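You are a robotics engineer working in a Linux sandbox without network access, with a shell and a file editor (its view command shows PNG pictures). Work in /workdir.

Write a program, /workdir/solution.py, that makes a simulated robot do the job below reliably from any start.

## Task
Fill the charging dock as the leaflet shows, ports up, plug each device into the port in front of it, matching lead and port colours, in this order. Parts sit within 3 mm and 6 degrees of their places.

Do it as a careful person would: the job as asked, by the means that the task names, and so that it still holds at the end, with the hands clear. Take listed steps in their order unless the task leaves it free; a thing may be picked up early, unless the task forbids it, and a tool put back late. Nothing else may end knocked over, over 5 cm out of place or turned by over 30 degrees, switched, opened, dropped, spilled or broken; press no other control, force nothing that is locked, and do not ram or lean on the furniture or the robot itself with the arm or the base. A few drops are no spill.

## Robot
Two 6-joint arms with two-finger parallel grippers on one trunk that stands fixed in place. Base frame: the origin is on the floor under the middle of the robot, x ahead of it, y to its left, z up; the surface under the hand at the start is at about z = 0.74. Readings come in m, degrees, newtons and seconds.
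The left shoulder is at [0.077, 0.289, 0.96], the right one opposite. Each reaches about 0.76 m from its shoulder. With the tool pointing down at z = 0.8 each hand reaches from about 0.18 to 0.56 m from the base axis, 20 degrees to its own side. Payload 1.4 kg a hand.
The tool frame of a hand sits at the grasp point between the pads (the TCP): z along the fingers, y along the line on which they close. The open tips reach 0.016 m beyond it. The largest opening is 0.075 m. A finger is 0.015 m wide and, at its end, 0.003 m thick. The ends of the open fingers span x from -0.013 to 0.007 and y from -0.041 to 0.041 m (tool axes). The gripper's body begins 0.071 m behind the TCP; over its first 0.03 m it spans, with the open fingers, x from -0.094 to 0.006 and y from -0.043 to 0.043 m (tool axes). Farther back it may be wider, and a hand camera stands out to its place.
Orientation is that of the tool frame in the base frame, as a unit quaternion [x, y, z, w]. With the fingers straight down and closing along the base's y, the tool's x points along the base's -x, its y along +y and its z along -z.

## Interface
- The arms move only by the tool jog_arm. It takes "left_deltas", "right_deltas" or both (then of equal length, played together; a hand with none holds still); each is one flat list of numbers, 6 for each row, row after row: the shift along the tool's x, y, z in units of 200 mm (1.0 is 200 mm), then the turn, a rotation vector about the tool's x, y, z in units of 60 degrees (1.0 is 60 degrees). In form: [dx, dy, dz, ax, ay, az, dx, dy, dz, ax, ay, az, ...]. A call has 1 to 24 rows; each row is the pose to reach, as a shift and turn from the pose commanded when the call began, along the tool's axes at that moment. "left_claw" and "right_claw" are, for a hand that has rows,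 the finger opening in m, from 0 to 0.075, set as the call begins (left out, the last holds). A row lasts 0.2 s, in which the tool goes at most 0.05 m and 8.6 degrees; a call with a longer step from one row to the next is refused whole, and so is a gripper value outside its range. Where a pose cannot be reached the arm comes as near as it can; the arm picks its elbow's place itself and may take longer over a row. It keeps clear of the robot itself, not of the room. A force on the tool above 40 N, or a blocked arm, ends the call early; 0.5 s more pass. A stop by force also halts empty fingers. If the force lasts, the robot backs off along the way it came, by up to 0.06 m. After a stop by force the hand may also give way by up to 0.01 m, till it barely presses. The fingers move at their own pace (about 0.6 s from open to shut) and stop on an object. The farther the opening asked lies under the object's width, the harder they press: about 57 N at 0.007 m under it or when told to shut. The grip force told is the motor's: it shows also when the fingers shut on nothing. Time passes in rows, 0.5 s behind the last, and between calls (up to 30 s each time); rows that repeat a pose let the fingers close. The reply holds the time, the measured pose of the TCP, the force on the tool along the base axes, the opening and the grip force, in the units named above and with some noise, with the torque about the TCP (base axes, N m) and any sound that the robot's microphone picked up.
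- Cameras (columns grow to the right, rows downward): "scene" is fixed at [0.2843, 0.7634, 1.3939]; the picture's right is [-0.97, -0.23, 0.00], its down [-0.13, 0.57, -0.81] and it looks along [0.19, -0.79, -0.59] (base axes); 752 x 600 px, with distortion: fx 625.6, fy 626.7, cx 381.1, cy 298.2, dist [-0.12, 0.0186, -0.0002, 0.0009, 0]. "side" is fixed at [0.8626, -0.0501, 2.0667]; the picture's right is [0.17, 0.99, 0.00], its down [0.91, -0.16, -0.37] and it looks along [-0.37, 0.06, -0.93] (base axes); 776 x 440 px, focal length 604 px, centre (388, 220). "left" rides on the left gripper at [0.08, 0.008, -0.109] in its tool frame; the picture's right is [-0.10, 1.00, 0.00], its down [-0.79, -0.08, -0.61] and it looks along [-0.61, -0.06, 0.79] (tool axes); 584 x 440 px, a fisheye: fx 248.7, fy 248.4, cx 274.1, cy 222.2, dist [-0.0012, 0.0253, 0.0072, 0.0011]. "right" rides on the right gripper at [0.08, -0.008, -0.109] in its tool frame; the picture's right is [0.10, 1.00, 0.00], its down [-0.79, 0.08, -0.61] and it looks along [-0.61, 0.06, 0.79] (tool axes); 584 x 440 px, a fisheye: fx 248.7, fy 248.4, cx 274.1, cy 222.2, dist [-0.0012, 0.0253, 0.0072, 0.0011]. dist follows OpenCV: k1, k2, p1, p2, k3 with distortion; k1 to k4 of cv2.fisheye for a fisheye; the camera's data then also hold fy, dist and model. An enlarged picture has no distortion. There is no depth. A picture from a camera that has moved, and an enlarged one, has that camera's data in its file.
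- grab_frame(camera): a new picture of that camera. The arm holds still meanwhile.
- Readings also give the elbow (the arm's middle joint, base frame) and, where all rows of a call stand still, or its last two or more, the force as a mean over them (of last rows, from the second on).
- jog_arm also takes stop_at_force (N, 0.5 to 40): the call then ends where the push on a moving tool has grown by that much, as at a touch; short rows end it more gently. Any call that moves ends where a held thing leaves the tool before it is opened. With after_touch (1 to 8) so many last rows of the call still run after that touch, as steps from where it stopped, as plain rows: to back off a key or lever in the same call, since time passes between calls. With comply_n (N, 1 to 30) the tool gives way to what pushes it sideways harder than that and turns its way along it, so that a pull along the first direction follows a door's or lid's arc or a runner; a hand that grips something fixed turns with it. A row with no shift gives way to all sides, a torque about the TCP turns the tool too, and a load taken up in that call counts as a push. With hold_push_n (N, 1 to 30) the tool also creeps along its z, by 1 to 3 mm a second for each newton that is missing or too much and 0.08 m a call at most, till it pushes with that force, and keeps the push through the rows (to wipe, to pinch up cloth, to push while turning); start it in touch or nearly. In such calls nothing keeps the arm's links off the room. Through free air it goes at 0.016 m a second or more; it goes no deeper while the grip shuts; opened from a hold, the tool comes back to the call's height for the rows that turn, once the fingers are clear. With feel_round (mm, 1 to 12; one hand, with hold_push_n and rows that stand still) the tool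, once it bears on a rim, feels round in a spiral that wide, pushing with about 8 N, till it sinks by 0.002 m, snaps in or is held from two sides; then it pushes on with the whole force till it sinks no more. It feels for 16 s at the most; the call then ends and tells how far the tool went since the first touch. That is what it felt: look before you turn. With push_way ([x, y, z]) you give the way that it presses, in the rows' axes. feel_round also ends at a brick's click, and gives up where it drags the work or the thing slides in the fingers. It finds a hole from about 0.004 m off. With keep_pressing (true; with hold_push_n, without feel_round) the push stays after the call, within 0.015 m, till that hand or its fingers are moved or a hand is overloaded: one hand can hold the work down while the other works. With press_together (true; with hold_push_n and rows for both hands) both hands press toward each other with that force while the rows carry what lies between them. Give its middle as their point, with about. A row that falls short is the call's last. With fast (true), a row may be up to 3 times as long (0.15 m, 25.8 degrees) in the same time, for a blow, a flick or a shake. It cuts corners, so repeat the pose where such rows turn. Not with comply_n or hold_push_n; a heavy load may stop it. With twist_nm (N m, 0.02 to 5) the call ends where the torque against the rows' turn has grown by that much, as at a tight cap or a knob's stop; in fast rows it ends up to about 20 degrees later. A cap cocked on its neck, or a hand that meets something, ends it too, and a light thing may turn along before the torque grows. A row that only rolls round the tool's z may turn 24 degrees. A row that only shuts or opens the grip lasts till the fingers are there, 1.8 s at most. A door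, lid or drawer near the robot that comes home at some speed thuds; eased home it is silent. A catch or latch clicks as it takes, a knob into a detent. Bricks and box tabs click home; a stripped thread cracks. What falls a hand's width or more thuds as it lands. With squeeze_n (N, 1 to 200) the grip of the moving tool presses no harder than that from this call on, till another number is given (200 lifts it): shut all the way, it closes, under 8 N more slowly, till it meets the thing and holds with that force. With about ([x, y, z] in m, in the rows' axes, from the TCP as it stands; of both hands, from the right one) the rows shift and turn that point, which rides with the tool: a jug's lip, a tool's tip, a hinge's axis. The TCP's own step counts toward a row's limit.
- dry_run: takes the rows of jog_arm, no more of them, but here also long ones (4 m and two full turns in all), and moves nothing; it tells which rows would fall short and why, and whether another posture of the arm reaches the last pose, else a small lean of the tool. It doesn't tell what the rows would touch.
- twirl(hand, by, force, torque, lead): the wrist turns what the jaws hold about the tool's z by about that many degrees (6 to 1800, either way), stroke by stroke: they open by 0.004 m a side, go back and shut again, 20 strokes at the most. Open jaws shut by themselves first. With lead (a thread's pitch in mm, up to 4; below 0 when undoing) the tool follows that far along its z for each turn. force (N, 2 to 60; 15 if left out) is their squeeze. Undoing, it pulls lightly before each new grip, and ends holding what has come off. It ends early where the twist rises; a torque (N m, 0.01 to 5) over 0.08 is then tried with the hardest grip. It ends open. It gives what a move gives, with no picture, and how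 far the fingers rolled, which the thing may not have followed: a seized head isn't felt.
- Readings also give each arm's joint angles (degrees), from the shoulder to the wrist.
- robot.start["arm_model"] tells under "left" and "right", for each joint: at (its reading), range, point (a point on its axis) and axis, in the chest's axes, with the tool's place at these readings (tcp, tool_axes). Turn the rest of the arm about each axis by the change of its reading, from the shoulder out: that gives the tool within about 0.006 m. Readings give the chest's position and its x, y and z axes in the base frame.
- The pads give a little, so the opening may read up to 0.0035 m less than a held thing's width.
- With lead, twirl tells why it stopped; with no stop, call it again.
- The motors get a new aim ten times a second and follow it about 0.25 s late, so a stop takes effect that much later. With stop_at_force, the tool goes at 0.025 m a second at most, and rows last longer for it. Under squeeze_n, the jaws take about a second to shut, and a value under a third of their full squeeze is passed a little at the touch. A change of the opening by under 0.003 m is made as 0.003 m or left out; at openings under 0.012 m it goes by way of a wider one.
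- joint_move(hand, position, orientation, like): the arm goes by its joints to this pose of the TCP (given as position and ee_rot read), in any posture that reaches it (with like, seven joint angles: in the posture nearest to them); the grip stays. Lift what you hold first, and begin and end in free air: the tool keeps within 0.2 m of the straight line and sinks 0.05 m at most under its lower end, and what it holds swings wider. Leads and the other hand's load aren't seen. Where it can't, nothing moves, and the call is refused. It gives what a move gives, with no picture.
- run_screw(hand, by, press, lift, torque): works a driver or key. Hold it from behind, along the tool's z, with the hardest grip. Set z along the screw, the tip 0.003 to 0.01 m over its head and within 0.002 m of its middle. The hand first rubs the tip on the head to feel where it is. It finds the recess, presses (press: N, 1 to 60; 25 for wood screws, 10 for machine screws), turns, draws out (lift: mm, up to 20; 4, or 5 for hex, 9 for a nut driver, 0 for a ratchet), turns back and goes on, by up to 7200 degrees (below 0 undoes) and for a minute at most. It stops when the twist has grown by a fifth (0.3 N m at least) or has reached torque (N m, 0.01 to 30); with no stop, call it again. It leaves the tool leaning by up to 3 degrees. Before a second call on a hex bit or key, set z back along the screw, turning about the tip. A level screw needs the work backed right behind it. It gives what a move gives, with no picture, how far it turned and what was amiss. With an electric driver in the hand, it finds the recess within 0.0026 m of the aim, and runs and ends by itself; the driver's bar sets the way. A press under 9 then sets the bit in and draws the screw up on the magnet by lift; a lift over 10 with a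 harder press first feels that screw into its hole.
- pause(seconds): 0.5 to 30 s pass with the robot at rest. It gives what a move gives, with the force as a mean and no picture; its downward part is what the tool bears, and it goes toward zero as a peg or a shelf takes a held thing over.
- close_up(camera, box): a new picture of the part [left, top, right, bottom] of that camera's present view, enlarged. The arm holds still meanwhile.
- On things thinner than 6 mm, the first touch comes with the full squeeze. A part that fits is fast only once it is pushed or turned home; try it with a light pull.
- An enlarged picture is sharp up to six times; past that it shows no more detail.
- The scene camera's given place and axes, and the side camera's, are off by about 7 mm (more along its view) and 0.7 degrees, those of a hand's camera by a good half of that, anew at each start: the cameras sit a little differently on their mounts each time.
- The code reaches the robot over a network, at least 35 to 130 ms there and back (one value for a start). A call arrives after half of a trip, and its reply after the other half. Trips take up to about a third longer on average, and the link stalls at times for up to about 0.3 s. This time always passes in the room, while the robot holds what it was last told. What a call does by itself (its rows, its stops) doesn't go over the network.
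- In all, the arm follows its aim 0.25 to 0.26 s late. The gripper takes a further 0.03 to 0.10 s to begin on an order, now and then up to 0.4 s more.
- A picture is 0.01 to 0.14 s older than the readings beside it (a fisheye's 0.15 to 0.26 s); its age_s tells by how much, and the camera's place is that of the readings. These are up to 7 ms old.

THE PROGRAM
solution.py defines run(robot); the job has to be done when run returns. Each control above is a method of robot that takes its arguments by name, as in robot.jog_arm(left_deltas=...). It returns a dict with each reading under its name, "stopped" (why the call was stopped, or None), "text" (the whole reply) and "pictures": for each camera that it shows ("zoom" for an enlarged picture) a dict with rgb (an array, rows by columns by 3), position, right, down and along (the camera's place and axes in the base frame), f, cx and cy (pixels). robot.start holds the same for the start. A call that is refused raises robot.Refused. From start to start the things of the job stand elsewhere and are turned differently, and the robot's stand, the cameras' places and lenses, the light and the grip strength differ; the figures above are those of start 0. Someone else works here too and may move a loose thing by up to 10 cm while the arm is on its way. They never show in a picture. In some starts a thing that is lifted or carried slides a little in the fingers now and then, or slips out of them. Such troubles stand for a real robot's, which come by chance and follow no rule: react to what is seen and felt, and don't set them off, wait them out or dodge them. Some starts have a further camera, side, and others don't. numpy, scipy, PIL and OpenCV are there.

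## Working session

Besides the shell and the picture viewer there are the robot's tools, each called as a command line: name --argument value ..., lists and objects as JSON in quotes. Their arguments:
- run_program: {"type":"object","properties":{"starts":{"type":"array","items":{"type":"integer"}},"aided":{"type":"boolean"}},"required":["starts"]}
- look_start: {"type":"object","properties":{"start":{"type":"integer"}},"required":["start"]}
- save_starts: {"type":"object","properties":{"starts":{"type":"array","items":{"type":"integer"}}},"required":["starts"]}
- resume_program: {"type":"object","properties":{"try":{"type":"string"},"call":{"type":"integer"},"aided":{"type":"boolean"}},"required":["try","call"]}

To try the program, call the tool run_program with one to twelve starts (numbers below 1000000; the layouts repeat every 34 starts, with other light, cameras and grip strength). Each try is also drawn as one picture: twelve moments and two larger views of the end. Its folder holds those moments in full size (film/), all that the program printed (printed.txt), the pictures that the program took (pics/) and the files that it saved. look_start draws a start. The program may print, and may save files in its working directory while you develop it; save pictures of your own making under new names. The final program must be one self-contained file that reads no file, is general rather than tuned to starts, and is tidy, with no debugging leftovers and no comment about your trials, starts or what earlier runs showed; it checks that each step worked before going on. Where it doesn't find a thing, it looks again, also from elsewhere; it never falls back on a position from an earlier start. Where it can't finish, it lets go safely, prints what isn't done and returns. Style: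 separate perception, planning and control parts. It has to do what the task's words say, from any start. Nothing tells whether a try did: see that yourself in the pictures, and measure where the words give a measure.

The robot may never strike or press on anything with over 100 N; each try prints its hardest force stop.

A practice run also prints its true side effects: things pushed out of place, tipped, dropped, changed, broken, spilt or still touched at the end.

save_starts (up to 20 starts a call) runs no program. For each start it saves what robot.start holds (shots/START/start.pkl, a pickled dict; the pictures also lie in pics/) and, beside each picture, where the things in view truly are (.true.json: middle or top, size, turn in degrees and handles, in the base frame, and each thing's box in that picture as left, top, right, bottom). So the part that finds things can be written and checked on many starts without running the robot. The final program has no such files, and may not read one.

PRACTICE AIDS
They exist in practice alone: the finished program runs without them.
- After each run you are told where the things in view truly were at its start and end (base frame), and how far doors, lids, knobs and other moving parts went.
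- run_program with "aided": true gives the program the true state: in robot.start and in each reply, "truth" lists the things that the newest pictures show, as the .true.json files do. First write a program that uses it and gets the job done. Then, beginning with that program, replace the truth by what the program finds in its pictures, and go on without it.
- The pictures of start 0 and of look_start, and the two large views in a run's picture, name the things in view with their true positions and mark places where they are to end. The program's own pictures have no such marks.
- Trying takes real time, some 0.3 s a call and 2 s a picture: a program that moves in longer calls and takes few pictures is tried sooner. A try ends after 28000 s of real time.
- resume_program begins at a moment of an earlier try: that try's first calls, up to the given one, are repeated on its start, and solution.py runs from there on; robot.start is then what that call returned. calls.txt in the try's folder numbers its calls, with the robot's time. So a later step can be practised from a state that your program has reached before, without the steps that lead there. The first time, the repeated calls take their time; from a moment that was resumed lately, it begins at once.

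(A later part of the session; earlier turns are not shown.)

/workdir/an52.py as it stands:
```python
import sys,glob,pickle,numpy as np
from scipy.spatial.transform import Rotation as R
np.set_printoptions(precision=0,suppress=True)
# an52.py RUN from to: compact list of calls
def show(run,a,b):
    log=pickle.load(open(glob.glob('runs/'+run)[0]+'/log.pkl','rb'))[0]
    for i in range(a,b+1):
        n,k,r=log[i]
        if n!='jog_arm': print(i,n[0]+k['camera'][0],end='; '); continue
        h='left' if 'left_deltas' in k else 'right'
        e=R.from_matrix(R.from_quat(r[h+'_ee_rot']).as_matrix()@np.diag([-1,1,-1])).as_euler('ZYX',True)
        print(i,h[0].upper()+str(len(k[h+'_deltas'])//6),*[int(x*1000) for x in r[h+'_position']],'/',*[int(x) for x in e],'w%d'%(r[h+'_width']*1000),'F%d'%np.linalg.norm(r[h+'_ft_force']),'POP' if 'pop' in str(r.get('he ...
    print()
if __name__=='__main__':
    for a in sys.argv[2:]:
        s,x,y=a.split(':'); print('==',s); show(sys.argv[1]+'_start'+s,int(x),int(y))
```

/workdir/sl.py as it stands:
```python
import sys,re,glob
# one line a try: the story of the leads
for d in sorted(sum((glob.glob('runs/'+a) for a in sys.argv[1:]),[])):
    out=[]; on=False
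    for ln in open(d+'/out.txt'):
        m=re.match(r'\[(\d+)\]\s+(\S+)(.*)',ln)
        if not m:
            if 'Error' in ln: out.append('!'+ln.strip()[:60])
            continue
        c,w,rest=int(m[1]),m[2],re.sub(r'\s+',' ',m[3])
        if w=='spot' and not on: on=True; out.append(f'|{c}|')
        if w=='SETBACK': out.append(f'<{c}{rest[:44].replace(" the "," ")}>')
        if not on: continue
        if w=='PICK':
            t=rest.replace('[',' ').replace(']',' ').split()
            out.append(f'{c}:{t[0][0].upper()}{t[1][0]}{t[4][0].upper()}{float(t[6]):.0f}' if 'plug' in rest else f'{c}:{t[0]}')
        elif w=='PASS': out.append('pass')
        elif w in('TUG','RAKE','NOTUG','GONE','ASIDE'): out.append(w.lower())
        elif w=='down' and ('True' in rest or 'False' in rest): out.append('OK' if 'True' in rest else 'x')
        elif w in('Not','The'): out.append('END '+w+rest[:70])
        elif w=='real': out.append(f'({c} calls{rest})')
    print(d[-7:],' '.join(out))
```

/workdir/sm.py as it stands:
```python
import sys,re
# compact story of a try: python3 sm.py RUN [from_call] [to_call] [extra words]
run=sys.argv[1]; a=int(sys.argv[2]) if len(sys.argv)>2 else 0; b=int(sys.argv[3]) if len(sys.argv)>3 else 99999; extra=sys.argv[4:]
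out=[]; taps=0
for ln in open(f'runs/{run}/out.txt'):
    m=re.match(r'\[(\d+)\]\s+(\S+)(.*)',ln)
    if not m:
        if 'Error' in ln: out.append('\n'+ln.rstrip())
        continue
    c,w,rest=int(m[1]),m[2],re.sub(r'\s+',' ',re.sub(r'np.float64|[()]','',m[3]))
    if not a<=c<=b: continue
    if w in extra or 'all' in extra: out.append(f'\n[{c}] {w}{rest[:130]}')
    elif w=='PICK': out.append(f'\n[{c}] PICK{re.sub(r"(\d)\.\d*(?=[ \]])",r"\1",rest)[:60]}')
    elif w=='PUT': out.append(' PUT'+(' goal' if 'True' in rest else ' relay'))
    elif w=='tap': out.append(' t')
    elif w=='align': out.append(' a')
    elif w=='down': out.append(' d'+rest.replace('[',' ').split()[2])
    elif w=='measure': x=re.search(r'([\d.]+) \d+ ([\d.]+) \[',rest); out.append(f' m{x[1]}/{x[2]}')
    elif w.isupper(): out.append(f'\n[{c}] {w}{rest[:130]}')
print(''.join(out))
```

```bash
cd /workdir && cp -r src src_ctx14 && cp solution.py solution_036.py && cat fin.py && python3 fin.py 036 && python3 sl.py '036*' | cut -c1-260 | head -150
```

```text
"""fin.py PATTERN starts...: last film frames, cropped"""
import sys,glob
from PIL import Image,ImageDraw
ds=[d for s in sys.argv[2:] for d in glob.glob(f'runs/{sys.argv[1]}_start{s}')] or sorted(glob.glob(f'runs/{sys.argv[1]}_*'))
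cols=min(len(ds),4); W=Image.new('RGB',(400*cols,320*((len(ds)+cols-1)//cols)))
for k,d in enumerate(ds):
    im=Image.open(sorted(glob.glob(d+'/film/*.png'))[-1]).convert('RGB').crop((170,90,390,266)).resize((400,320),Image.LANCZOS)
    ImageDraw.Draw(im).text((4,4),d.split('start')[-1],fill=(255,255,0),font_size=20); W.paste(im,(k%cols*400,k//cols*320))
W.save('pics/a.png')
start70 <234 no free way for arm> <235 no free way for arm> |383| tug 426:WrL37 OK 473:NrR-37 pass OK tug notug <727 wide white plug is nowhere to be seen> notug notug <774 no way for wide white plug> notug <913 wide white plug is nowhere to be seen> 929:WwR21
start71 <328 right arm was stopped: stopped in row 6> |420| notug 430:WrL-37 pass OK 493:NrR-51 pass OK tug 584:WwR37 OK 630:NwL-12 pass OK tug 732:WbL37 OK 780:NbR-37 pass OK tug 871:WyR37 x OK 943:NyR0 pass OK END The dock is filled and every device is plugg
start72 |560| tug 599:WrR0 pass OK 660:NrL0 pass OK tug 761:WwL37 OK 838:NwR-18 pass OK tug 948:WbR37 OK 994:NbR0 pass x x OK tug tug tug 1216:WyR0 pass OK 1276:NyL-37 pass OK END The dock is filled and every device is plugged in. (1328 calls 4026 cpu 418)
start73 |583| tug 636:WrR37 OK 679:NrL-37 pass OK tug 781:WwR37 OK 829:NwR0 pass pass OK tug 941:WbR37 OK 986:NbR29 989:NbR37 OK tug 1080:WyR37 OK 1130:NyR-28 pass pass OK END The dock is filled and every device is plugged in. (1216 calls 3348 cpu 293)
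start74 |350| tug 390:WrR37 OK 437:NrR-37 pass OK tug 526:WwR37 OK 575:NwR-20 pass pass OK tug 680:WbR37 OK 729:NbR20 pass pass OK tug 844:WyR37 x <895 right arm was stopped: stopped in row 3> aside tug 959:WyR37 <968 no place for wide yellow plug> aside 987:W
start75 |410| tug 452:WrR37 OK 497:NrR-27 pass OK tug 596:WwR37 OK 640:NwR37 OK tug 726:WbR37 OK 773:NbR0 pass pass OK tug 878:WyR37 OK 925:NyR0 pass pass OK END The dock is filled and every device is plugged in. (1001 calls 3052 cpu 302)
start76 |456| tug 494:WrL37 x OK 571:NrR-37 pass OK rake tug 732:WwR37 x <780 right arm was stopped: stopped in row 4> aside notug 814:WwL-22 notug 842:WwR20 notug 863:WwL-22 <882 fingers missed wide white plug> notug 907:WwR13 x x <977 wide white plug is not 
start77 <314 left arm was stopped: stopped in row 4 > |442| tug 483:WrL37 OK 537:NrL-52 pass OK tug 644:WwR37 OK 695:NwL-20 pass <729 right arm was stopped: out of reach> aside 747:NwL-20 pass OK tug 848:WbR37 OK 895:NbR-37 pass OK tug tug 1028:WyR37 OK 1075:N
start78 |327| tug 369:WrL37 OK 416:NrR-37 pass OK tug 511:WwL37 OK 560:NwR-46 pass OK tug 655:WbL37 OK 705:NbR-37 pass OK tug 796:WyR37 OK 841:NyR-37 pass OK END The dock is filled and every device is plugged in. (895 calls 2791 cpu 305)
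start79 |362| tug 405:WrL37 OK 457:NrR-37 pass OK tug 563:WwL37 OK 616:NwR-37 pass OK tug 726:WbR37 OK 773:NbR0 pass OK tug tug 905:WyR37 OK 951:NyR0 pass OK END The dock is filled and every device is plugged in. (1001 calls 2995 cpu 339)
start80 |616| tug 656:WrR37 OK 703:NrR-1 <714 right arm was stopped: stopped in row 1> aside <718 right arm was stopped: stopped in row 3> aside <722 right arm was stopped: stopped in row 3> aside <726 right arm was stopped: out of reach> aside <730 right arm 
start81 |451| tug 489:WrR37 OK 536:NrL13 pass x OK tug 660:WwL37 OK 717:NwR-11 pass x OK tug 835:WbR37 OK 895:NbR-45 pass OK tug 998:WyR37 OK 1046:NyR20 pass pass OK END The dock is filled and every device is plugged in. (1109 calls 3594 cpu 346)
```

View /workdir/pics/a.png

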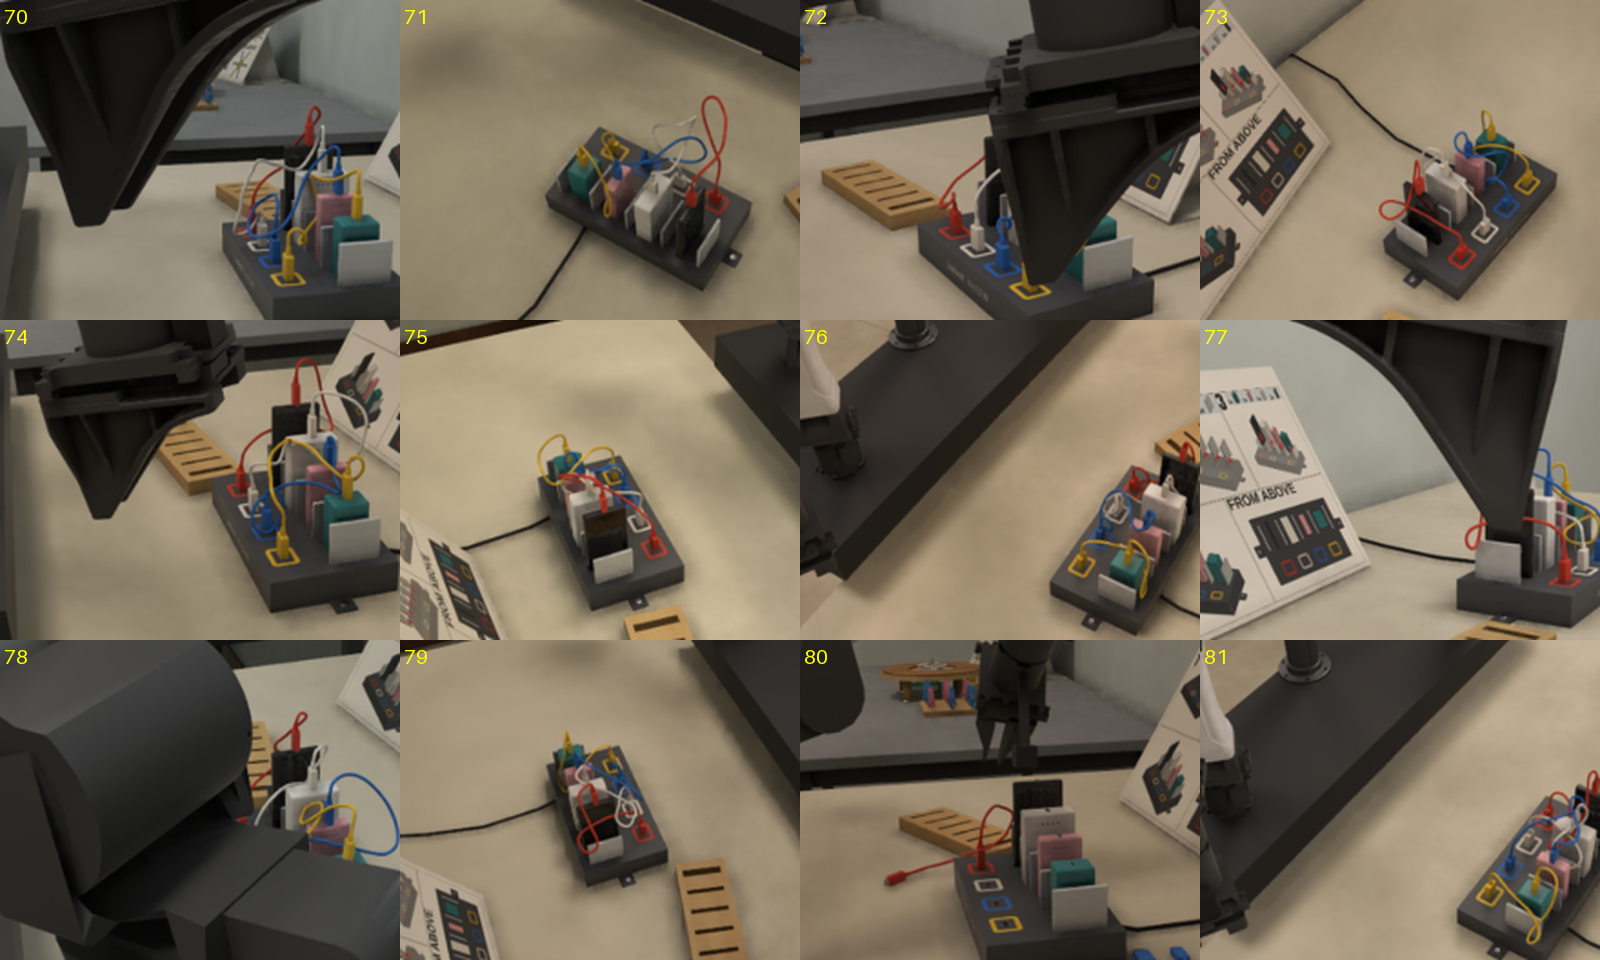

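```bash
cd /workdir && python3 sl.py '036*' | fold -w 230
```

```text
start70 <234 no free way for arm> <235 no free way for arm> |383| tug 426:WrL37 OK 473:NrR-37 pass OK tug notug <727 wide white plug is nowhere to be seen> notug notug <774 no way for wide white plug> notug <913 wide white plug is
 nowhere to be seen> 929:WwR21 932:WwR28 934:WwR26 936:WwR25 938:WwR25 <946 fingers missed wide white plug> notug <1104 wide white plug is nowhere to be seen> tug tug 1255:WwL-20 pass OK 1317:NwL22 OK tug 1407:WbL37 OK 1453:NbL-20
 pass OK tug 1550:WyL37 OK 1598:NyR0 pass OK END The dock is filled and every device is plugged in. (1651 calls 5602 cpu 642)
start71 <328 right arm was stopped: stopped in row 6> |420| notug 430:WrL-37 pass OK 493:NrR-51 pass OK tug 584:WwR37 OK 630:NwL-12 pass OK tug 732:WbL37 OK 780:NbR-37 pass OK tug 871:WyR37 x OK 943:NyR0 pass OK END The dock is fi
lled and every device is plugged in. (1006 calls 3080 cpu 312)
start72 |560| tug 599:WrR0 pass OK 660:NrL0 pass OK tug 761:WwL37 OK 838:NwR-18 pass OK tug 948:WbR37 OK 994:NbR0 pass x x OK tug tug tug 1216:WyR0 pass OK 1276:NyL-37 pass OK END The dock is filled and every device is plugged in.
 (1328 calls 4026 cpu 418)
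start73 |583| tug 636:WrR37 OK 679:NrL-37 pass OK tug 781:WwR37 OK 829:NwR0 pass pass OK tug 941:WbR37 OK 986:NbR29 989:NbR37 OK tug 1080:WyR37 OK 1130:NyR-28 pass pass OK END The dock is filled and every device is plugged in. (12
16 calls 3348 cpu 293)
start74 |350| tug 390:WrR37 OK 437:NrR-37 pass OK tug 526:WwR37 OK 575:NwR-20 pass pass OK tug 680:WbR37 OK 729:NbR20 pass pass OK tug 844:WyR37 x <895 right arm was stopped: stopped in row 3> aside tug 959:WyR37 <968 no place for
 wide yellow plug> aside 987:WyR20 pass pass OK 1063:NyR20 pass pass OK END The dock is filled and every device is plugged in. (1160 calls 3781 cpu 445)
start75 |410| tug 452:WrR37 OK 497:NrR-27 pass OK tug 596:WwR37 OK 640:NwR37 OK tug 726:WbR37 OK 773:NbR0 pass pass OK tug 878:WyR37 OK 925:NyR0 pass pass OK END The dock is filled and every device is plugged in. (1001 calls 3052 
cpu 302)
start76 |456| tug 494:WrL37 x OK 571:NrR-37 pass OK rake tug 732:WwR37 x <780 right arm was stopped: stopped in row 4> aside notug 814:WwL-22 notug 842:WwR20 notug 863:WwL-22 <882 fingers missed wide white plug> notug 907:WwR13 x 
x <977 wide white plug is not in hand as i> aside notug 1032:WwR8 OK 1089:NwR-20 pass OK tug 1186:WbR37 OK 1232:NbR20 pass pass OK tug 1338:WyR37 OK 1413:NyR-26 pass pass OK END The dock is filled and every device is plugged in. (
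1483 calls 4389 cpu 495)
start77 <314 left arm was stopped: stopped in row 4 > |442| tug 483:WrL37 OK 537:NrL-52 pass OK tug 644:WwR37 OK 695:NwL-20 pass <729 right arm was stopped: out of reach> aside 747:NwL-20 pass OK tug 848:WbR37 OK 895:NbR-37 pass O
K tug tug 1028:WyR37 OK 1075:NyR3 1080:NyR7 pass pass OK END The dock is filled and every device is plugged in. (1151 calls 3697 cpu 454)
start78 |327| tug 369:WrL37 OK 416:NrR-37 pass OK tug 511:WwL37 OK 560:NwR-46 pass OK tug 655:WbL37 OK 705:NbR-37 pass OK tug 796:WyR37 OK 841:NyR-37 pass OK END The dock is filled and every device is plugged in. (895 calls 2791 c
pu 305)
start79 |362| tug 405:WrL37 OK 457:NrR-37 pass OK tug 563:WwL37 OK 616:NwR-37 pass OK tug 726:WbR37 OK 773:NbR0 pass OK tug tug 905:WyR37 OK 951:NyR0 pass OK END The dock is filled and every device is plugged in. (1001 calls 2995 
cpu 339)
start80 |616| tug 656:WrR37 OK 703:NrR-1 <714 right arm was stopped: stopped in row 1> aside <718 right arm was stopped: stopped in row 3> aside <722 right arm was stopped: stopped in row 3> aside <726 right arm was stopped: out o
f reach> aside <730 right arm was stopped: out of reach> aside <734 right arm was stopped: out of reach> aside <738 right arm was stopped: stopped in row 2> aside <742 right arm was stopped: out of reach> aside <746 right arm was 
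stopped: stopped in row 2> aside <750 right arm was stopped: stopped in row 6> aside <754 right arm was stopped: stopped in row 2> aside aside END Not in place: narrow red plug, wide white plug, narrow white plug, wide b (760 call
s 1795 cpu 260)
start81 |451| tug 489:WrR37 OK 536:NrL13 pass x OK tug 660:WwL37 OK 717:NwR-11 pass x OK tug 835:WbR37 OK 895:NbR-45 pass OK tug 998:WyR37 OK 1046:NyR20 pass pass OK END The dock is filled and every device is plugged in. (1109 cal
ls 3594 cpu 346)
```

```bash
cd /workdir && python3 sm.py 036_start80 690 760 all | cut -c1-250 | head -90; python3 an52.py 036 80:700:730 | cut -c1-260
```

```text
[694] spot red [413.76 -12.4 755.25]
[699] spot red [458.76 -23.65 789. ]
[703] plug narrow red plug 1.5 [411.51 -13.88 742.97] [0.58 0.53 0.62] -0.38
[703] PICK narrow red plug 12.7 right [42.01 -1.12 -0. ] 0.007
[706] measure narrow red plug 0.93 137 1.0 [-2.67 -0.97 -1.17 -6.64 -1.2 0.56]
[711] gripped 6.8999999999999995 7.5 [1.3 0.5 1.6]
[713] examine 6.9 [0.76] [ 0.74 -0.13 -1.49 -0.96 -3.07 4.76]
[713] PUT 0.6 True [549.26 -18.33 871.5 ]
[714] SETBACK the right arm was stopped: stopped in row 15 right hand: the force on the tool passed its limit at 40 N the readings are from aft
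[716] examine 6.9 [0.66] [-0.1 -0.04 0.02 -0.03 -0.02 -1.01]
[716] ASIDE narrow red plug 0.6 [265.24 -90.32 746.45] [ 0.87 -0.5 0. ]
[717] PUT 0.6 True [549.26 -18.33 871.5 ]
[718] SETBACK the right arm was stopped: stopped in row 3 right hand: the force on the tool passed its limit at 40 N the readings are from afte
[720] examine 6.9 [0.7] [ 0.05 -0.14 -0.02 -0.12 -0.27 0.78]
[720] ASIDE narrow red plug 0.7 [265.24 -90.32 746.45] [ 0.87 -0.5 0. ]
[721] PUT 0.6 True [549.26 -18.33 871.5 ]
[722] SETBACK the right arm was stopped: stopped in row 3 right hand: the force on the tool passed its limit at 40 N the readings are from afte
[724] examine 6.9 [0.74] [-0.07 0.31 0.17 -1.12 -0.6 -1.24]
[724] ASIDE narrow red plug 0.7 [265.24 -90.32 746.45] [ 0.87 -0.5 0. ]
[725] PUT 0.7 True [549.26 -18.33 871.5 ]
[726] SETBACK the right arm was stopped: out of reach
[728] examine 6.9 [0.72] [-0.26 -0.19 0.12 -1.44 3.22 -1.47]
[728] ASIDE narrow red plug 0.7 [265.24 -90.32 746.45] [ 0.87 -0.5 0. ]
[729] PUT 1.1 True [549.26 -18.33 871.5 ]
[730] SETBACK the right arm was stopped: out of reach
[732] examine 6.9 [0.62] [ 0.21 0.52 -0.09 1.83 -2.99 1.41]
[732] ASIDE narrow red plug 0.7 [265.24 -90.32 746.45] [ 0.87 -0.5 0. ]
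[733] PUT 0.7 True [549.26 -18.33 871.5 ]
[734] SETBACK the right arm was stopped: out of reach
[736] examine 6.9 [0.44] [-0.53 0.03 0.05 0.11 3.83 -3.15]
[736] ASIDE narrow red plug 0.6 [265.24 -90.32 746.45] [ 0.87 -0.5 0. ]
[737] PUT 1.4 True [549.26 -18.33 871.5 ]
[738] SETBACK the right arm was stopped: stopped in row 2 right hand: the force on the tool passed its limit at 40 N the readings are from afte
[740] examine 6.9 [0.72] [ 0.44 0.07 -0.03 0.31 -3.2 2.7 ]
[740] ASIDE narrow red plug 0.7 [265.24 -90.32 746.45] [ 0.87 -0.5 0. ]
[741] PUT 0.7 True [549.26 -18.33 871.5 ]
[742] SETBACK the right arm was stopped: out of reach
[744] examine 6.9 [0.77] [ 0.04 -0.17 -0.01 -0.19 -0.14 0.32]
[744] ASIDE narrow red plug 0.7 [265.24 -90.32 746.45] [ 0.87 -0.5 0. ]
[745] PUT 0.7 True [549.26 -18.33 871.5 ]
[746] SETBACK the right arm was stopped: stopped in row 2 right hand: the force on the tool passed its limit at 40 N the readings are from afte
[748] examine 6.9 [0.49] [-0.49 0.03 0.04 0.09 3.35 -3.02]
[748] ASIDE narrow red plug 0.5 [265.24 -90.32 746.45] [ 0.87 -0.5 0. ]
[749] PUT 1.3 True [549.26 -18.33 871.5 ]
[750] SETBACK the right arm was stopped: stopped in row 6 right hand: the force on the tool passed its limit at 40 N the readings are from afte
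[752] examine 6.9 [0.43] [-0. 0. 0. -0. 0. 0.]
[752] ASIDE narrow red plug 0.5 [265.24 -90.32 746.45] [ 0.87 -0.5 0. ]
[753] PUT 1.3 True [549.26 -18.33 871.5 ]
[754] SETBACK the right arm was stopped: stopped in row 2 right hand: the force on the tool passed its limit at 40 N the readings are from afte
[756] examine 6.9 [0.47] [-0. 0. 0. -0. 0. -0.]
[756] ASIDE narrow red plug 0.5 [265.24 -90.32 746.45] [ 0.87 -0.5 0. ]
[757] ASIDE narrow red plug 0.5 [265.24 -90.32 746.45] [ 0.87 -0.5 0. ]
[760] Not in place: narrow red plug, wide white plug, narrow white plug, wide blue plug, narrow blue plug, wide yellow plug, narrow yellow 
[760] real 1795 cpu 260
== 80
700 R6 405 19 951 / 106 -11 -10 w23 F6  ; 701 cr; 702 R23 464 -8 886 / -47 -20 2 w23 F4  ; 703 cr; 704 R4 464 -9 885 / -47 -20 2 w14 F5  ; 705 R17 426 -2 809 / 41 0 0 w14 F7  ; 706 cr; 707 R3 423 0 798 / 45 3 0 w14 F2  ; 708 R13 422 0 776 / 46 4 0 w14 F9  ; 70
```

```bash
cd /workdir && cat src/70_arm.py src/90_job.py
```

```text
# ======================================================================
# Control: one arm
# ======================================================================

ROW_UNITS = np.r_[[0.2] * 3, [np.radians(60)] * 3]


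class Arm:
    """Moves one arm to true poses and takes pictures with its camera.

    `offset` is what the calibration was last seen to miss; it fades as the hand goes elsewhere.
    """

    MOST_TRIM, NEGLIGIBLE = spreads(5, 1.5), spreads(0, 0.3)

    def __init__(self, robot, name, chain):
        self.robot, self.name, self.chain = robot, name, chain
        self.lens = View(robot.start["pictures"][name])
        self.calibration = Calibration(chain, inverse(chain.tool) @ self.lens.told)
        self.planner = Planner(chain, self.calibration)
        self.table = self.lens.table
        self.partner, self.heard = None, set()
        self.take(robot.start)
        self.command = self.reading
        self.load = NO_LOAD
        self.offset, self.trim = np.zeros(6), np.zeros(6)

    def take(self, reply):
        rotation = Rotation.from_quat(reply[f"{self.name}_ee_rot"]).as_matrix()
        self.reading = pose(reply[f"{self.name}_position"], rotation)
        self.opening = float(np.clip(reply[f"{self.name}_width"], 0, WIDE_OPEN))
        self.force, self.squeeze = np.array(reply[f"{self.name}_ft_force"]), reply[f"{self.name}_finger_force"]
        self.heard |= {sound for sound in ("snap", "pop") if sound in str(reply.get("heard"))}

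    @property
    def tool(self):
        """Where the tool truly is."""
        return nudged(self.calibration.true_tool(self.reading), self.offset)

    @property
    def aim(self):
        """Where the tool would be if nothing held it back."""
        return nudged(self.calibration.true_tool(self.command), self.offset)

    def solids(self):
        return self.planner.solids(self.tool, self.opening)

    def play(self, tools, rest=1, claw=None, **options):
        """Runs through true poses, one a row. Tells whether it got to the end; a hard knock is a setback."""
        tools = np.concatenate([tools] + [tools[-1:]] * rest) @ inverse(nudged(np.eye(4), self.offset))
        readings = self.calibration.reading_for(tools)
        if claw is not None:
            options[f"{self.name}_claw"] = float(np.clip(claw, 0, WIDE_OPEN))
        for rows in np.array_split(readings, -(-len(readings) // 24)):
            deltas = (gap(self.command, rows) / ROW_UNITS).ravel().tolist()
            try:
                reply = self.robot.jog_arm(**{f"{self.name}_deltas": deltas}, **options)
            except self.robot.Refused as refusal:
                raise Setback(f"the {self.name} arm refused a move: {refusal}") from None
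            self.take(reply)
            self.command = rows[-1]
            if reply["stopped"] or "out of reach" in reply["text"]:
                self.command = self.reading
                if reply["stopped"] and "as much as was asked" in reply["stopped"]:
                    return False
                raise Setback(f"the {self.name} arm was stopped: {reply['stopped'] or 'out of reach'}")
        return True

    def slide(self, tool, step=12 * MM, **options):
        """Goes straight to a pose."""
        return self.play(line(self.aim, tool, step), **options)

    def travel(self, tool, solids, pace=1.0):
        """Goes to a pose by a free way."""
        corners = self.planner.route(self.aim, tool, solids + self.partner.solids(), self.opening, self.load)
        legs = [self.planner.sweep(a, b, pace * 42 * MM, pace * 7.5) for a, b in zip(corners, corners[1:])]
        rows = np.concatenate([np.concatenate([leg, leg[-1:]]) for leg in legs])
        distances, angles = apart(self.aim, rows)
        offsets = np.minimum.accumulate(np.exp(-(distances / 0.12) ** 2 - (angles / 45) ** 2))[:, None] * self.offset
        self.offset, self.trim = offsets[-1], np.zeros(6)
        self.play(nudged(rows, self.offset - offsets))
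        distance, angle = apart(self.command, self.reading)
        if distance > 4 * MM or angle > 0.8:
            self.command = self.reading
            self.slide(tool)

    def settle(self, tool, swing_degrees=1.0):
        """Goes to a pose close by, rocks the joints' friction off there and makes up for any sag."""
        rocking = ((-1) ** np.arange(9) * np.linspace(1, 0, 9))[:, None] * spreads(0, swing_degrees)
        for _ in range(2):
            self.play(np.concatenate([line(self.aim, tool, 6 * MM), nudged(tool, rocking)]), rest=0)
            lag = gap(self.command, self.reading)
            if np.all(np.abs(lag) < spreads(1.5, 0.5)):
                return
            trim = np.clip(self.trim + 0.8 * lag, -self.MOST_TRIM, self.MOST_TRIM)
            self.command, self.trim = nudged(self.command, trim - self.trim), trim

    def make_up(self, point=np.eye(4), share=1.0):
        """Adds to the coming moves a share of what a frame on the hand lags behind its aim, but for the last bit of its turn."""
        lag = gap(self.command @ point, self.reading @ point)
        lag -= np.clip(lag, -self.NEGLIGIBLE, self.NEGLIGIBLE)
        self.command = nudged(self.command @ point, lag * share) @ inverse(point)

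    def set_fingers(self, opening, **options):
        self.play(self.aim[None], rest=3, claw=opening, **options)

    def reopen(self, opening, solids):
        """Changes the opening of empty fingers, first rising till they have the room."""
        if abs(opening - self.opening) > 3 * MM:
            tools = shifted(self.aim, lattice((0, -0.03), [0], (0, 0.025, 0.05, 0.09)))
            room = np.min([self.planner.clearance(tools, solids, width) for width in np.linspace(self.opening, opening, 7)], 0)
            best = np.where(self.planner.slack(tools) > 2, np.minimum(room, 7 * MM), -1).argmax()
            if best:
                self.travel(tools[best], solids)
            self.set_fingers(opening)

    def rise(self, solids):
        """Goes up, and a little back if it must, till the hand is well clear."""
        tools = shifted(self.aim, lattice((0, -0.03), [0], np.arange(0, 0.17, 0.02)))
        room = np.minimum(self.planner.clearance(tools, solids, self.opening, self.load), Planner.MARGIN)
        best = np.where(self.planner.slack(tools) > 2, room, -1).argmax()
        if best:
            self.slide(tools[best], 20 * MM)

    def placed(self, view):
        view.frame = self.tool @ self.calibration.mount
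        view.blockers = [solid.placed(self.tool) for solid in gripper_solids(self.opening)] + self.partner.solids()
        return view

    def posed(self, picture):
        view = View(picture, self.table)
        self.reading = view.told @ inverse(self.calibration.nominal_mount)
        return self.placed(view)

    def ready(self):
        """The camera as it is now, for telling what it would see."""
        return self.placed(self.lens)

    def trust(self, view):
        """Takes the hand's pose from a view of its camera that has been set right."""
        self.offset = gap(self.calibration.true_tool(self.reading), view.frame @ inverse(self.calibration.mount))
        self.placed(view)

    def glance(self):
        """A wide picture."""
        return self.posed(self.robot.grab_frame(camera=self.name)["pictures"][self.name])

    def look(self, points, margin=6):
        """A close picture of some points, as far as the camera covers them."""
        box = self.ready().box_around(points, margin)
        return self.posed(self.robot.close_up(camera=self.name, box=box)["pictures"]["zoom"])


# ======================================================================
# The job
# ======================================================================

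class Job:
    PATIENCE, MOST_SECONDS = 10, 24000

    def __init__(self, robot):
        self.arms = [Arm(robot, name, chain) for name, chain in chains_of(robot.start).items()]
        self.arms[0].partner, self.arms[1].partner = self.arms[::-1]
        self.scene = Scene()
        self.eyes = Eyes(robot, self.arms, self.scene)
        self.hands = Hands(self.scene, self.eyes)
        self.began = time.monotonic()

    @property
    def is_late(self):
        return time.monotonic() - self.began > self.MOST_SECONDS

    @property
    def planners(self):
        return [arm.planner for arm in self.arms]

    def prepare(self):
        if self.scene.dock is None:
            for arm in self.arms:
                self.eyes.park(arm)
            self.eyes.find_dock()
            for camera in self.eyes.fixed:
                camera.register(self.scene.dock)
        for arm in self.arms:
            if len(arm.calibration.sightings) < 6:
                self.eyes.calibrate(arm)
        self.scene.place_stand(np.mean([arm.calibration.displacement() for arm in self.arms], 0))
        if not self.scene.surveyed and self.hands.hold is None:
            self.eyes.survey()

    def cheapest(self, parts, goals, choose, good_enough, without=(), extra=[]):
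        """The best choice for any of some parts, by way of more and more stopovers till one is good enough."""
        for relays in (0, 2, 3) if parts[0].shape.is_plug else (0, 1, 3):
            plans = (itinerary(self.scene, part, goals, relays, self.planners, self.scene.solids(part, *without) + extra) for part in parts)
            best = min(((*choose(plan), plan.part) for plan in plans), key=lambda choice: choice[0])
            if best[0] < (50 if relays else good_enough):
                break
        return best

    def make_room(self, parts, goal, waiting):
        """Moves a device that keeps the arms from some parts or from their goal: aside, or else into its pocket."""
        scene, points = self.scene, [goal.frame[:3, 3]] + [part.middle for part in parts]
        loose = [device for device in scene.devices if device.place not in scene.pockets and device not in parts + waiting]
        loose.sort(key=lambda device: np.linalg.norm(device.middle - points, axis=1).min())
        pockets = {device: pocket for device, pocket in zip(scene.devices, scene.pockets) if device.depth or not scene.empty(scene.slots)}
        groups = [group for count in range(len(loose)) for group in itertools.combinations(loose, count + 1)]
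        for group in sorted(groups, key=lambda group: any(device.depth for device in group)):
            moved = [device.shape.solid(pockets[device].frame) for device in group if device in pockets]
            for extra in (moved, [])[:1 + bool(moved)]:
                if np.isfinite(self.cheapest(parts, [goal], Itinerary.best_grip, 50, group, extra)[0]):
                    device = group[0]
                    print("ROOM", device.shape.name, len(group))
                    for_good = device.depth or (extra and device in pockets)
                    return self.deliver([device], [pockets[device]] if for_good else aside_places(scene, device, points), parts + waiting)
        raise Setback(f"no way for the {parts[0].shape.name}")

    def set_off(self, goals):
        """Puts the held part into a goal, or into the best place on the way there."""
        hold = self.hands.hold
        choose = lambda plan: plan.best_place(self.arms.index(hold.arm), hold.grip, hold.arm.tool)
        cost, place, frame, _ = self.cheapest([hold.part], goals, choose, 9 if hold.part.shape.is_plug else 6)
        print("PUT", round(cost, 1), place in goals, frame[:3, 3] * 1000)
        if np.isinf(cost):
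            raise Setback(f"no place for the {hold.part.shape.name}")
        if place.taking:
            print("PASS", hold.arm.name, frame[:3, 2], place.taking.tool[:3, 3] * 1000, place.taking.tool[:3, 2])
            self.hands.hand_over(frame, place.taking)
        else:
            self.hands.put(place, frame)

    def give_up_hold(self):
        """Sets the held part down on the table; a plug that is caught in its socket is left there."""
        scene, hold, part = self.scene, self.hands.hold, self.hands.hold.part
        if hold.caught_in:
            return self.hands.reseat(hold.caught_in)
        if part.shape.is_plug:
            scene.lead_of(part).haunt, places = scene.lead_of(part).lay_by, lay_bys(scene, part, hold.grip)
        else:
            places = table_places(part, [hold.frame[:3, :3]], spots_near(scene, part, hold.frame[:2, 3], 20), np.arange(0, 180, 30.0))
        plan = Itinerary(part, places, [], 0, self.planners, scene.solids(part))
        cost, _, frame = plan.best_place(self.arms.index(hold.arm), hold.grip, hold.arm.tool)
        print("ASIDE", part.shape.name, round(cost, 1), frame[:3, 3] * 1000, frame[:3, 2])
        if np.isfinite(cost):
            self.hands.lay_aside(frame)
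        elif not part.shape.is_plug:
            self.hands.let_down()

    def advance(self, parts, goals):
        """Takes one of some parts a step on its way to one of some places. Tells whether there is a way."""
        if self.hands.hold is not None and self.hands.hold.part not in parts:
            self.give_up_hold()
            raise Setback("another part was in hand")
        if self.hands.hold is None:
            cost, hand, grip, play, part = self.cheapest(parts, goals, Itinerary.best_grip, 11)
            if np.isinf(cost):
                return False
            print("PICK", part.shape.name, round(cost, 1), self.arms[hand].name, Rotation.from_matrix((part.grip_frame @ grip.tool)[:3, :3] @ DOWN).as_euler("ZYX", True), play)
            if not self.hands.seize(self.arms[hand], part, grip, play):
                return True
            if part.shape.is_plug and part.place in goals:
                self.hands.reseat(part.place)
                return True
            self.hands.lift()
        self.set_off(goals)
        return True

    def deliver(self, parts, goals, waiting=[]):
        """Brings one of some parts into one of some places."""
        for _ in range(10):
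            if any(part.sits_in(goals) for part in parts):
                return
            if not self.advance(parts, goals):
                self.make_room(parts, goals[0], waiting)
        raise Setback(f"the {parts[0].shape.name} does not get to its place")

    def fetch_early(self):
        """Brings closer any device that the dividers would cut off."""
        scene = self.scene
        fence = [DIVIDER.solid(slot.frame) for slot in scene.slots]
        for device, pocket in zip(scene.devices, scene.pockets):
            if not device.depth and np.isinf(self.cheapest([device], [pocket], Itinerary.best_grip, 50, scene.devices, fence)[0]):
                print("EARLY", device.shape.name)
                self.deliver([device], aside_places(scene, device, [scene.dock[:3, 3], scene.rack.middle]))

    def fill_dock(self):
        scene = self.scene
        if not scene.within(scene.slots):
            self.fetch_early()
        for index in reversed(range(len(scene.slots))):
            self.deliver([part for part in scene.dividers if part.place not in scene.slots[index + 1:]], [scene.slots[index]])
        for pocket, device in zip(scene.pockets[::-1], scene.devices[::-1]):
            self.deliver([device], [pocket])

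    def rearrange(self, lead):
        """Lays a lead down before the dock, or at least draws it closer. Tells whether there was a way to."""
        points, yaws = self.eyes.find_cord(lead)
        for arm in self.arms[::-1] if len(points) else ():
            for tug in tugs(self.scene, lead, arm.planner, points, yaws):
                print("TUG", len(points), tug[0][:3, 3] * 1000, Rotation.from_matrix(tug[0][:3, :3] @ DOWN).as_euler("ZYX", True), tug[2].hanging)
                self.hands.tug(arm, lead, *tug)
                return True
            for stroke in rakes(self.scene, lead, arm.planner, points, yaws):
                print("RAKE", len(points), stroke[0][:3, 3] * 1000, Rotation.from_matrix(stroke[0][:3, :3] @ DOWN).as_euler("ZYX", True))
                self.hands.rake(arm, lead, stroke)
                return True
        print("NOTUG", len(points))
        return lead.wide.snapped and self.draw_out(lead)

    def draw_out(self, lead):
        """Frees a narrow plug that can't be found or got at, by lifting the whole lead by its wide one. Tells whether there is a way."""
        cost, hand, grip, play, _ = self.cheapest([lead.wide], [lead.port], Itinerary.best_grip, 50)
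        print("DRAW", round(cost, 1))
        if np.isfinite(cost) and self.hands.seize(self.arms[hand], lead.wide, grip, play):
            self.hands.unplug()
            for tool in hoisting(lead, self.planners[hand], self.arms[hand].tool):
                self.arms[hand].travel(tool, self.scene.obstacles(), pace=0.4)
        return np.isfinite(cost)

    def straighten(self, plug):
        """Stands a device upright that the cord on its plug has tipped in its pocket."""
        for _ in range(3):
            lean, way = self.eyes.lean_of(plug), cage(self.scene, plug, self.planners)
            print("LEAN", lean * 1000, way is not None)
            if np.linalg.norm(lean) < 4.8 * MM or way is None:
                return
            self.hands.nudge(self.arms[way[0]], plug, way[1], -unit(lean))

    def locate(self, lead):
        """Finds a lead's lost plugs. One that stands in its port may be home already."""
        self.eyes.find_plugs(lead)
        for plug, goal in lead.open_ends:
            plug.snapped = plug.place is goal and self.eyes.is_home(plug)

    def connect(self, lead):
        """Puts a lead's wide plug into the dock and its narrow one into the device."""
        device = lead.socket.host
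        if lead.attempts % 3 == 2 and not lead.narrow.depth and self.hands.hold is None and not self.eyes.is_home(device):
            self.eyes.insist(device)
        lead.attempts += bool(lead.open_ends)
        for _ in range(18):
            if self.hands.hold is None:
                self.eyes.inspect()
                if lead.open_ends and lead.open_ends[0][0].frame is None:
                    self.locate(lead)
            if not lead.open_ends:
                return
            if self.is_late:
                break
            plug, goal = lead.open_ends[0]
            if self.hands.hold is None and plug.is_loose_plug:
                if (plug.frame is None or not lead.is_laid_out) and self.rearrange(lead):
                    continue
                if plug.frame is None:
                    raise Setback(f"the {plug.shape.name} is nowhere to be seen")
            if not self.advance([plug], [goal]) and not (plug.is_loose_plug and self.rearrange(lead)):
                raise Setback(f"no way for the {plug.shape.name}")
        raise Setback(f"the {lead.colour} lead does not get to its place")

    def recover(self):
        """Takes stock after a setback."""
        scene, hands = self.scene, self.hands
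        for arm in self.arms:
            arm.planner.mishaps.append(arm.tool)
        hands.take_stock()
        if hands.hold is not None and hands.hold.setbacks >= (1 if hands.hold.part.shape.is_plug else 2):
            self.give_up_hold()
        for lead in scene.leads:
            lead.stir()
        scene.surveyed = hands.hold is not None or all(part.shape.is_plug for part in scene.loose_ends())

    def work(self):
        self.prepare()
        self.fill_dock()
        held = self.hands.hold and self.hands.hold.part
        for lead in sorted(self.scene.leads, key=lambda lead: -1 if held in lead.loose_plugs else lead.attempts // 6):
            self.connect(lead)
        if not self.scene.loose_ends():
            self.straighten(self.scene.leads[0].narrow)
        for arm in self.arms:
            self.eyes.park(arm)
        self.eyes.inspect()

    def do(self):
        """Works till the job is done, or till setback follows setback without any headway."""
        fewest, patience = np.inf, self.PATIENCE
        while patience and self.scene.loose_ends() and not self.is_late:
            try:
                self.work()
            except Setback as setback:
                print("SETBACK", setback)
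                with contextlib.suppress(Setback):
                    self.recover()
            left = len(self.scene.loose_ends())
            fewest, patience = min(left, fewest), self.PATIENCE if left < fewest else patience - 1
        self.finish()
        SNAP(self)

    def finish(self):
        """Lets go of anything held, takes the hands away and tells what is not done."""
        for let_go in (self.give_up_hold, self.hands.let_down):
            if self.hands.hold is not None:
                with contextlib.suppress(Setback):
                    let_go()
        for arm in self.arms:
            with contextlib.suppress(Setback):
                self.eyes.park(arm)
        left = [part.shape.name for part in self.scene.loose_ends()]
        print("Not in place: " + ", ".join(left) if left else "The dock is filled and every device is plugged in.")


def run(robot):
    Job(robot).do()
```

```bash
cd /workdir && python3 an52.py 036 80:703:735 | tr ';' '\n' | cut -c1-200; sed -n '712,722p' runs/036_start80/calls.txt | cut -c1-400; ls runs/036_start80; cat exp/log.py
```

```text
== 80
703 cr
 704 R4 464 -9 885 / -47 -20 2 w14 F5  
 705 R17 426 -2 809 / 41 0 0 w14 F7  
 706 cr
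 707 R3 423 0 798 / 45 3 0 w14 F2  
 708 R13 422 0 776 / 46 4 0 w14 F9  
 709 R10 423 0 776 / 46 4 0 w14 F3  
 710 R4 422 -1 769 / 46 4 0 w14 F1  
 711 R4 422 -1 769 / 46 4 0 w6 F2  
 712 R7 422 -2 792 / 46 4 0 w6 F1  
 713 cr
 714 R21 464 81 956 / 69 -39 16 w6 F13  STOP
 715 R4 464 81 956 / 69 -40 16 w6 F15  
 716 cr
 717 R15 457 69 937 / 61 -34 22 w6 F29  STOP
 718 R8 473 57 931 / 64 -36 20 w6 F3  STOP
 719 R4 473 57 930 / 63 -36 20 w6 F2  
 720 cr
 721 R14 467 49 922 / 58 -32 24 w6 F3  
 722 R8 480 38 914 / 60 -33 23 w6 F13  STOP
 723 R4 480 38 914 / 60 -33 23 w6 F15  
 724 cr
 725 R13 466 30 904 / 55 -27 27 w6 F16  STOP
 726 R11 468 29 905 / 56 -28 26 w6 F7  
 727 R4 468 29 904 / 56 -28 26 w6 F9  
 728 cr
 729 R13 469 30 905 / 56 -29 26 w6 F0  
 730 R11 471 27 907 / 56 -29 26 w6 F4  
 731 R4 471 27 907 / 56 -29 26 w6 F2  
 732 cr
 733 R14 468 26 900 / 55 -28 27 w6 F17  STOP
 734 R11 478 19 905 / 57 -30 26 w6 F16  
 735 R4 477 19 905 / 57 -30 26 w6 F12  
 
712 1255.8 s jog_arm
713 1256.0 s close_up
714 1260.7 s jog_arm
715 1262.1 s jog_arm
716 1262.2 s close_up
717 1265.5 s jog_arm
718 1266.6 s jog_arm
719 1268.1 s jog_arm
720 1268.2 s close_up
721 1270.9 s jog_arm
722 1272.1 s jog_arm
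calls.txt
film
film.png
log.pkl
out.txt
pics
printed.txt
snaps.pkl
solution.py
import pickle as _pk, io as _io, zlib as _zl, base64 as _b64
def _shapes(g): return {s.name:s for s in (g['DIVIDER'],g['RACK'],*g['DEVICES'],*g['WIDE_PLUGS'],*g['NARROW_PLUGS'])}
def dump_job(job,g):
    class P(_pk.Pickler):
        def persistent_id(s,o):
            n=type(o).__name__
            if n=='_Rec': return ('robot',)
            if n=='Shape': return ('shape',o.name)
            if isinstance(o,type) and g.get(o.__name__) is o: return ('class',o.__name__)
            if o is job.scene.cells: return ('cells',)
            if n=='ndarray' and o.ndim==3 and o.size>300000: return ('zeros',o.shape,o.dtype.str)
            if n=='Generator': return ('rng',)
    f=_io.BytesIO(); P(f,2).dump(job); return _b64.b85encode(_zl.compress(f.getvalue(),9)).decode()
def load_job(text,robot,g):
    class Un(_pk.Unpickler):
        def persistent_load(s,p):
            if p[0]=='robot': return robot
            if p[0]=='shape': return _shapes(g)[p[1]]
            if p[0]=='class': return g[p[1]]
            if p[0]=='cells': return g['Scene']().cells
            if p[0]=='rng': return np.random.default_rng(1)
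            return np.zeros(p[1],p[2])
    return Un(_io.BytesIO(_zl.decompress(_b64.b85decode(text)))).load()
import pickle as _pk, builtins as _b, io as _io, traceback as _tb, time as _tm
class _Rec:
    def __init__(s, robot):
        s._r=robot; s.start=robot.start; s.Refused=robot.Refused; s.log=[('start',{},s._strip(robot.start))]
    def _strip(s,r):
        d={k:v for k,v in r.items() if k!='pictures'}
        d['pictures']={k:{a:b for a,b in v.items() if a!='rgb'} for k,v in r.get('pictures',{}).items()}
        return d
    def __getattr__(s,name):
        if name.startswith('_'): raise AttributeError(name)
        f=getattr(s._r,name)
        def call(**kw):
            if _tm.time()-_T0>_LIMIT: raise KeyboardInterrupt
            try: r=f(**kw)
            except s.Refused as e:
                s.log.append((name,kw,{'refused':str(e)})); raise
            s.log.append((name,kw,s._strip(r))); return r
        return call
_run=run
_out=_io.StringIO()
_rec=None
def print(*a,**k):
    _b.print(f'[{len(_rec.log)-1 if _rec else 0}]',*a,**k,file=_out)
NOTES=[]
_VIEWS={}
_vinit=View.__init__
def _vi(self,picture,table=None):
    _vinit(self,picture,table); self.call=len(_rec.log)-1
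    if self.call:
        for k,v in _VIEWS.items():
            if not isinstance(v,tuple) and k<self.call-60: _VIEWS[k]=_vpack(v)
        _VIEWS[self.call]=self
def _vpack(v): return (v.frame,v.table,[(s.corners,s.normals,s.offsets) for s in v.blockers])
View.__init__=_vi
_SNAPS={}
def SNAP(job): _SNAPS[len(_rec.log)-1]=dump_job(job,globals())
def _snapped(f):
    def g(self,*a,**k):
        if _rec and len(_rec.log)-1 not in _SNAPS: SNAP(self)
        return f(self,*a,**k)
    return g
for _n in ('advance','connect','set_off','rearrange'):
    if hasattr(Job,_n): setattr(Job,_n,_snapped(getattr(Job,_n)))
U=np.r_[[1000]*3,[57.3]*3]
_T0=_tm.time(); _LIMIT=6600
_work=Job.work
def _w(self):
    try: _work(self)
    except Setback: raise
    except Exception:
        _tb.print_exc(file=_out); raise Setback('BUG')
Job.work=_w
def run(robot):
    global _rec,_T0
    _T0=_tm.time()
    np.set_printoptions(linewidth=200,suppress=True,precision=2)
    _rec=_Rec(robot); t0=_tm.time()
    try: _run(_rec)
    except BaseException:
        _tb.print_exc(limit=-3,file=_out)
    finally:
        print('real',int(_tm.time()-t0),'cpu',int(_tm.process_time()))
        _pk.dump((_rec.log,NOTES,{k:v if isinstance(v,tuple) else _vpack(v) for k,v in _VIEWS.items()}),open('log.pkl','wb'))
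        _pk.dump(_SNAPS,open('snaps.pkl','wb'))
        open('out.txt','w').write(_out.getvalue())
        _b.print(_out.getvalue()[-250:])
```

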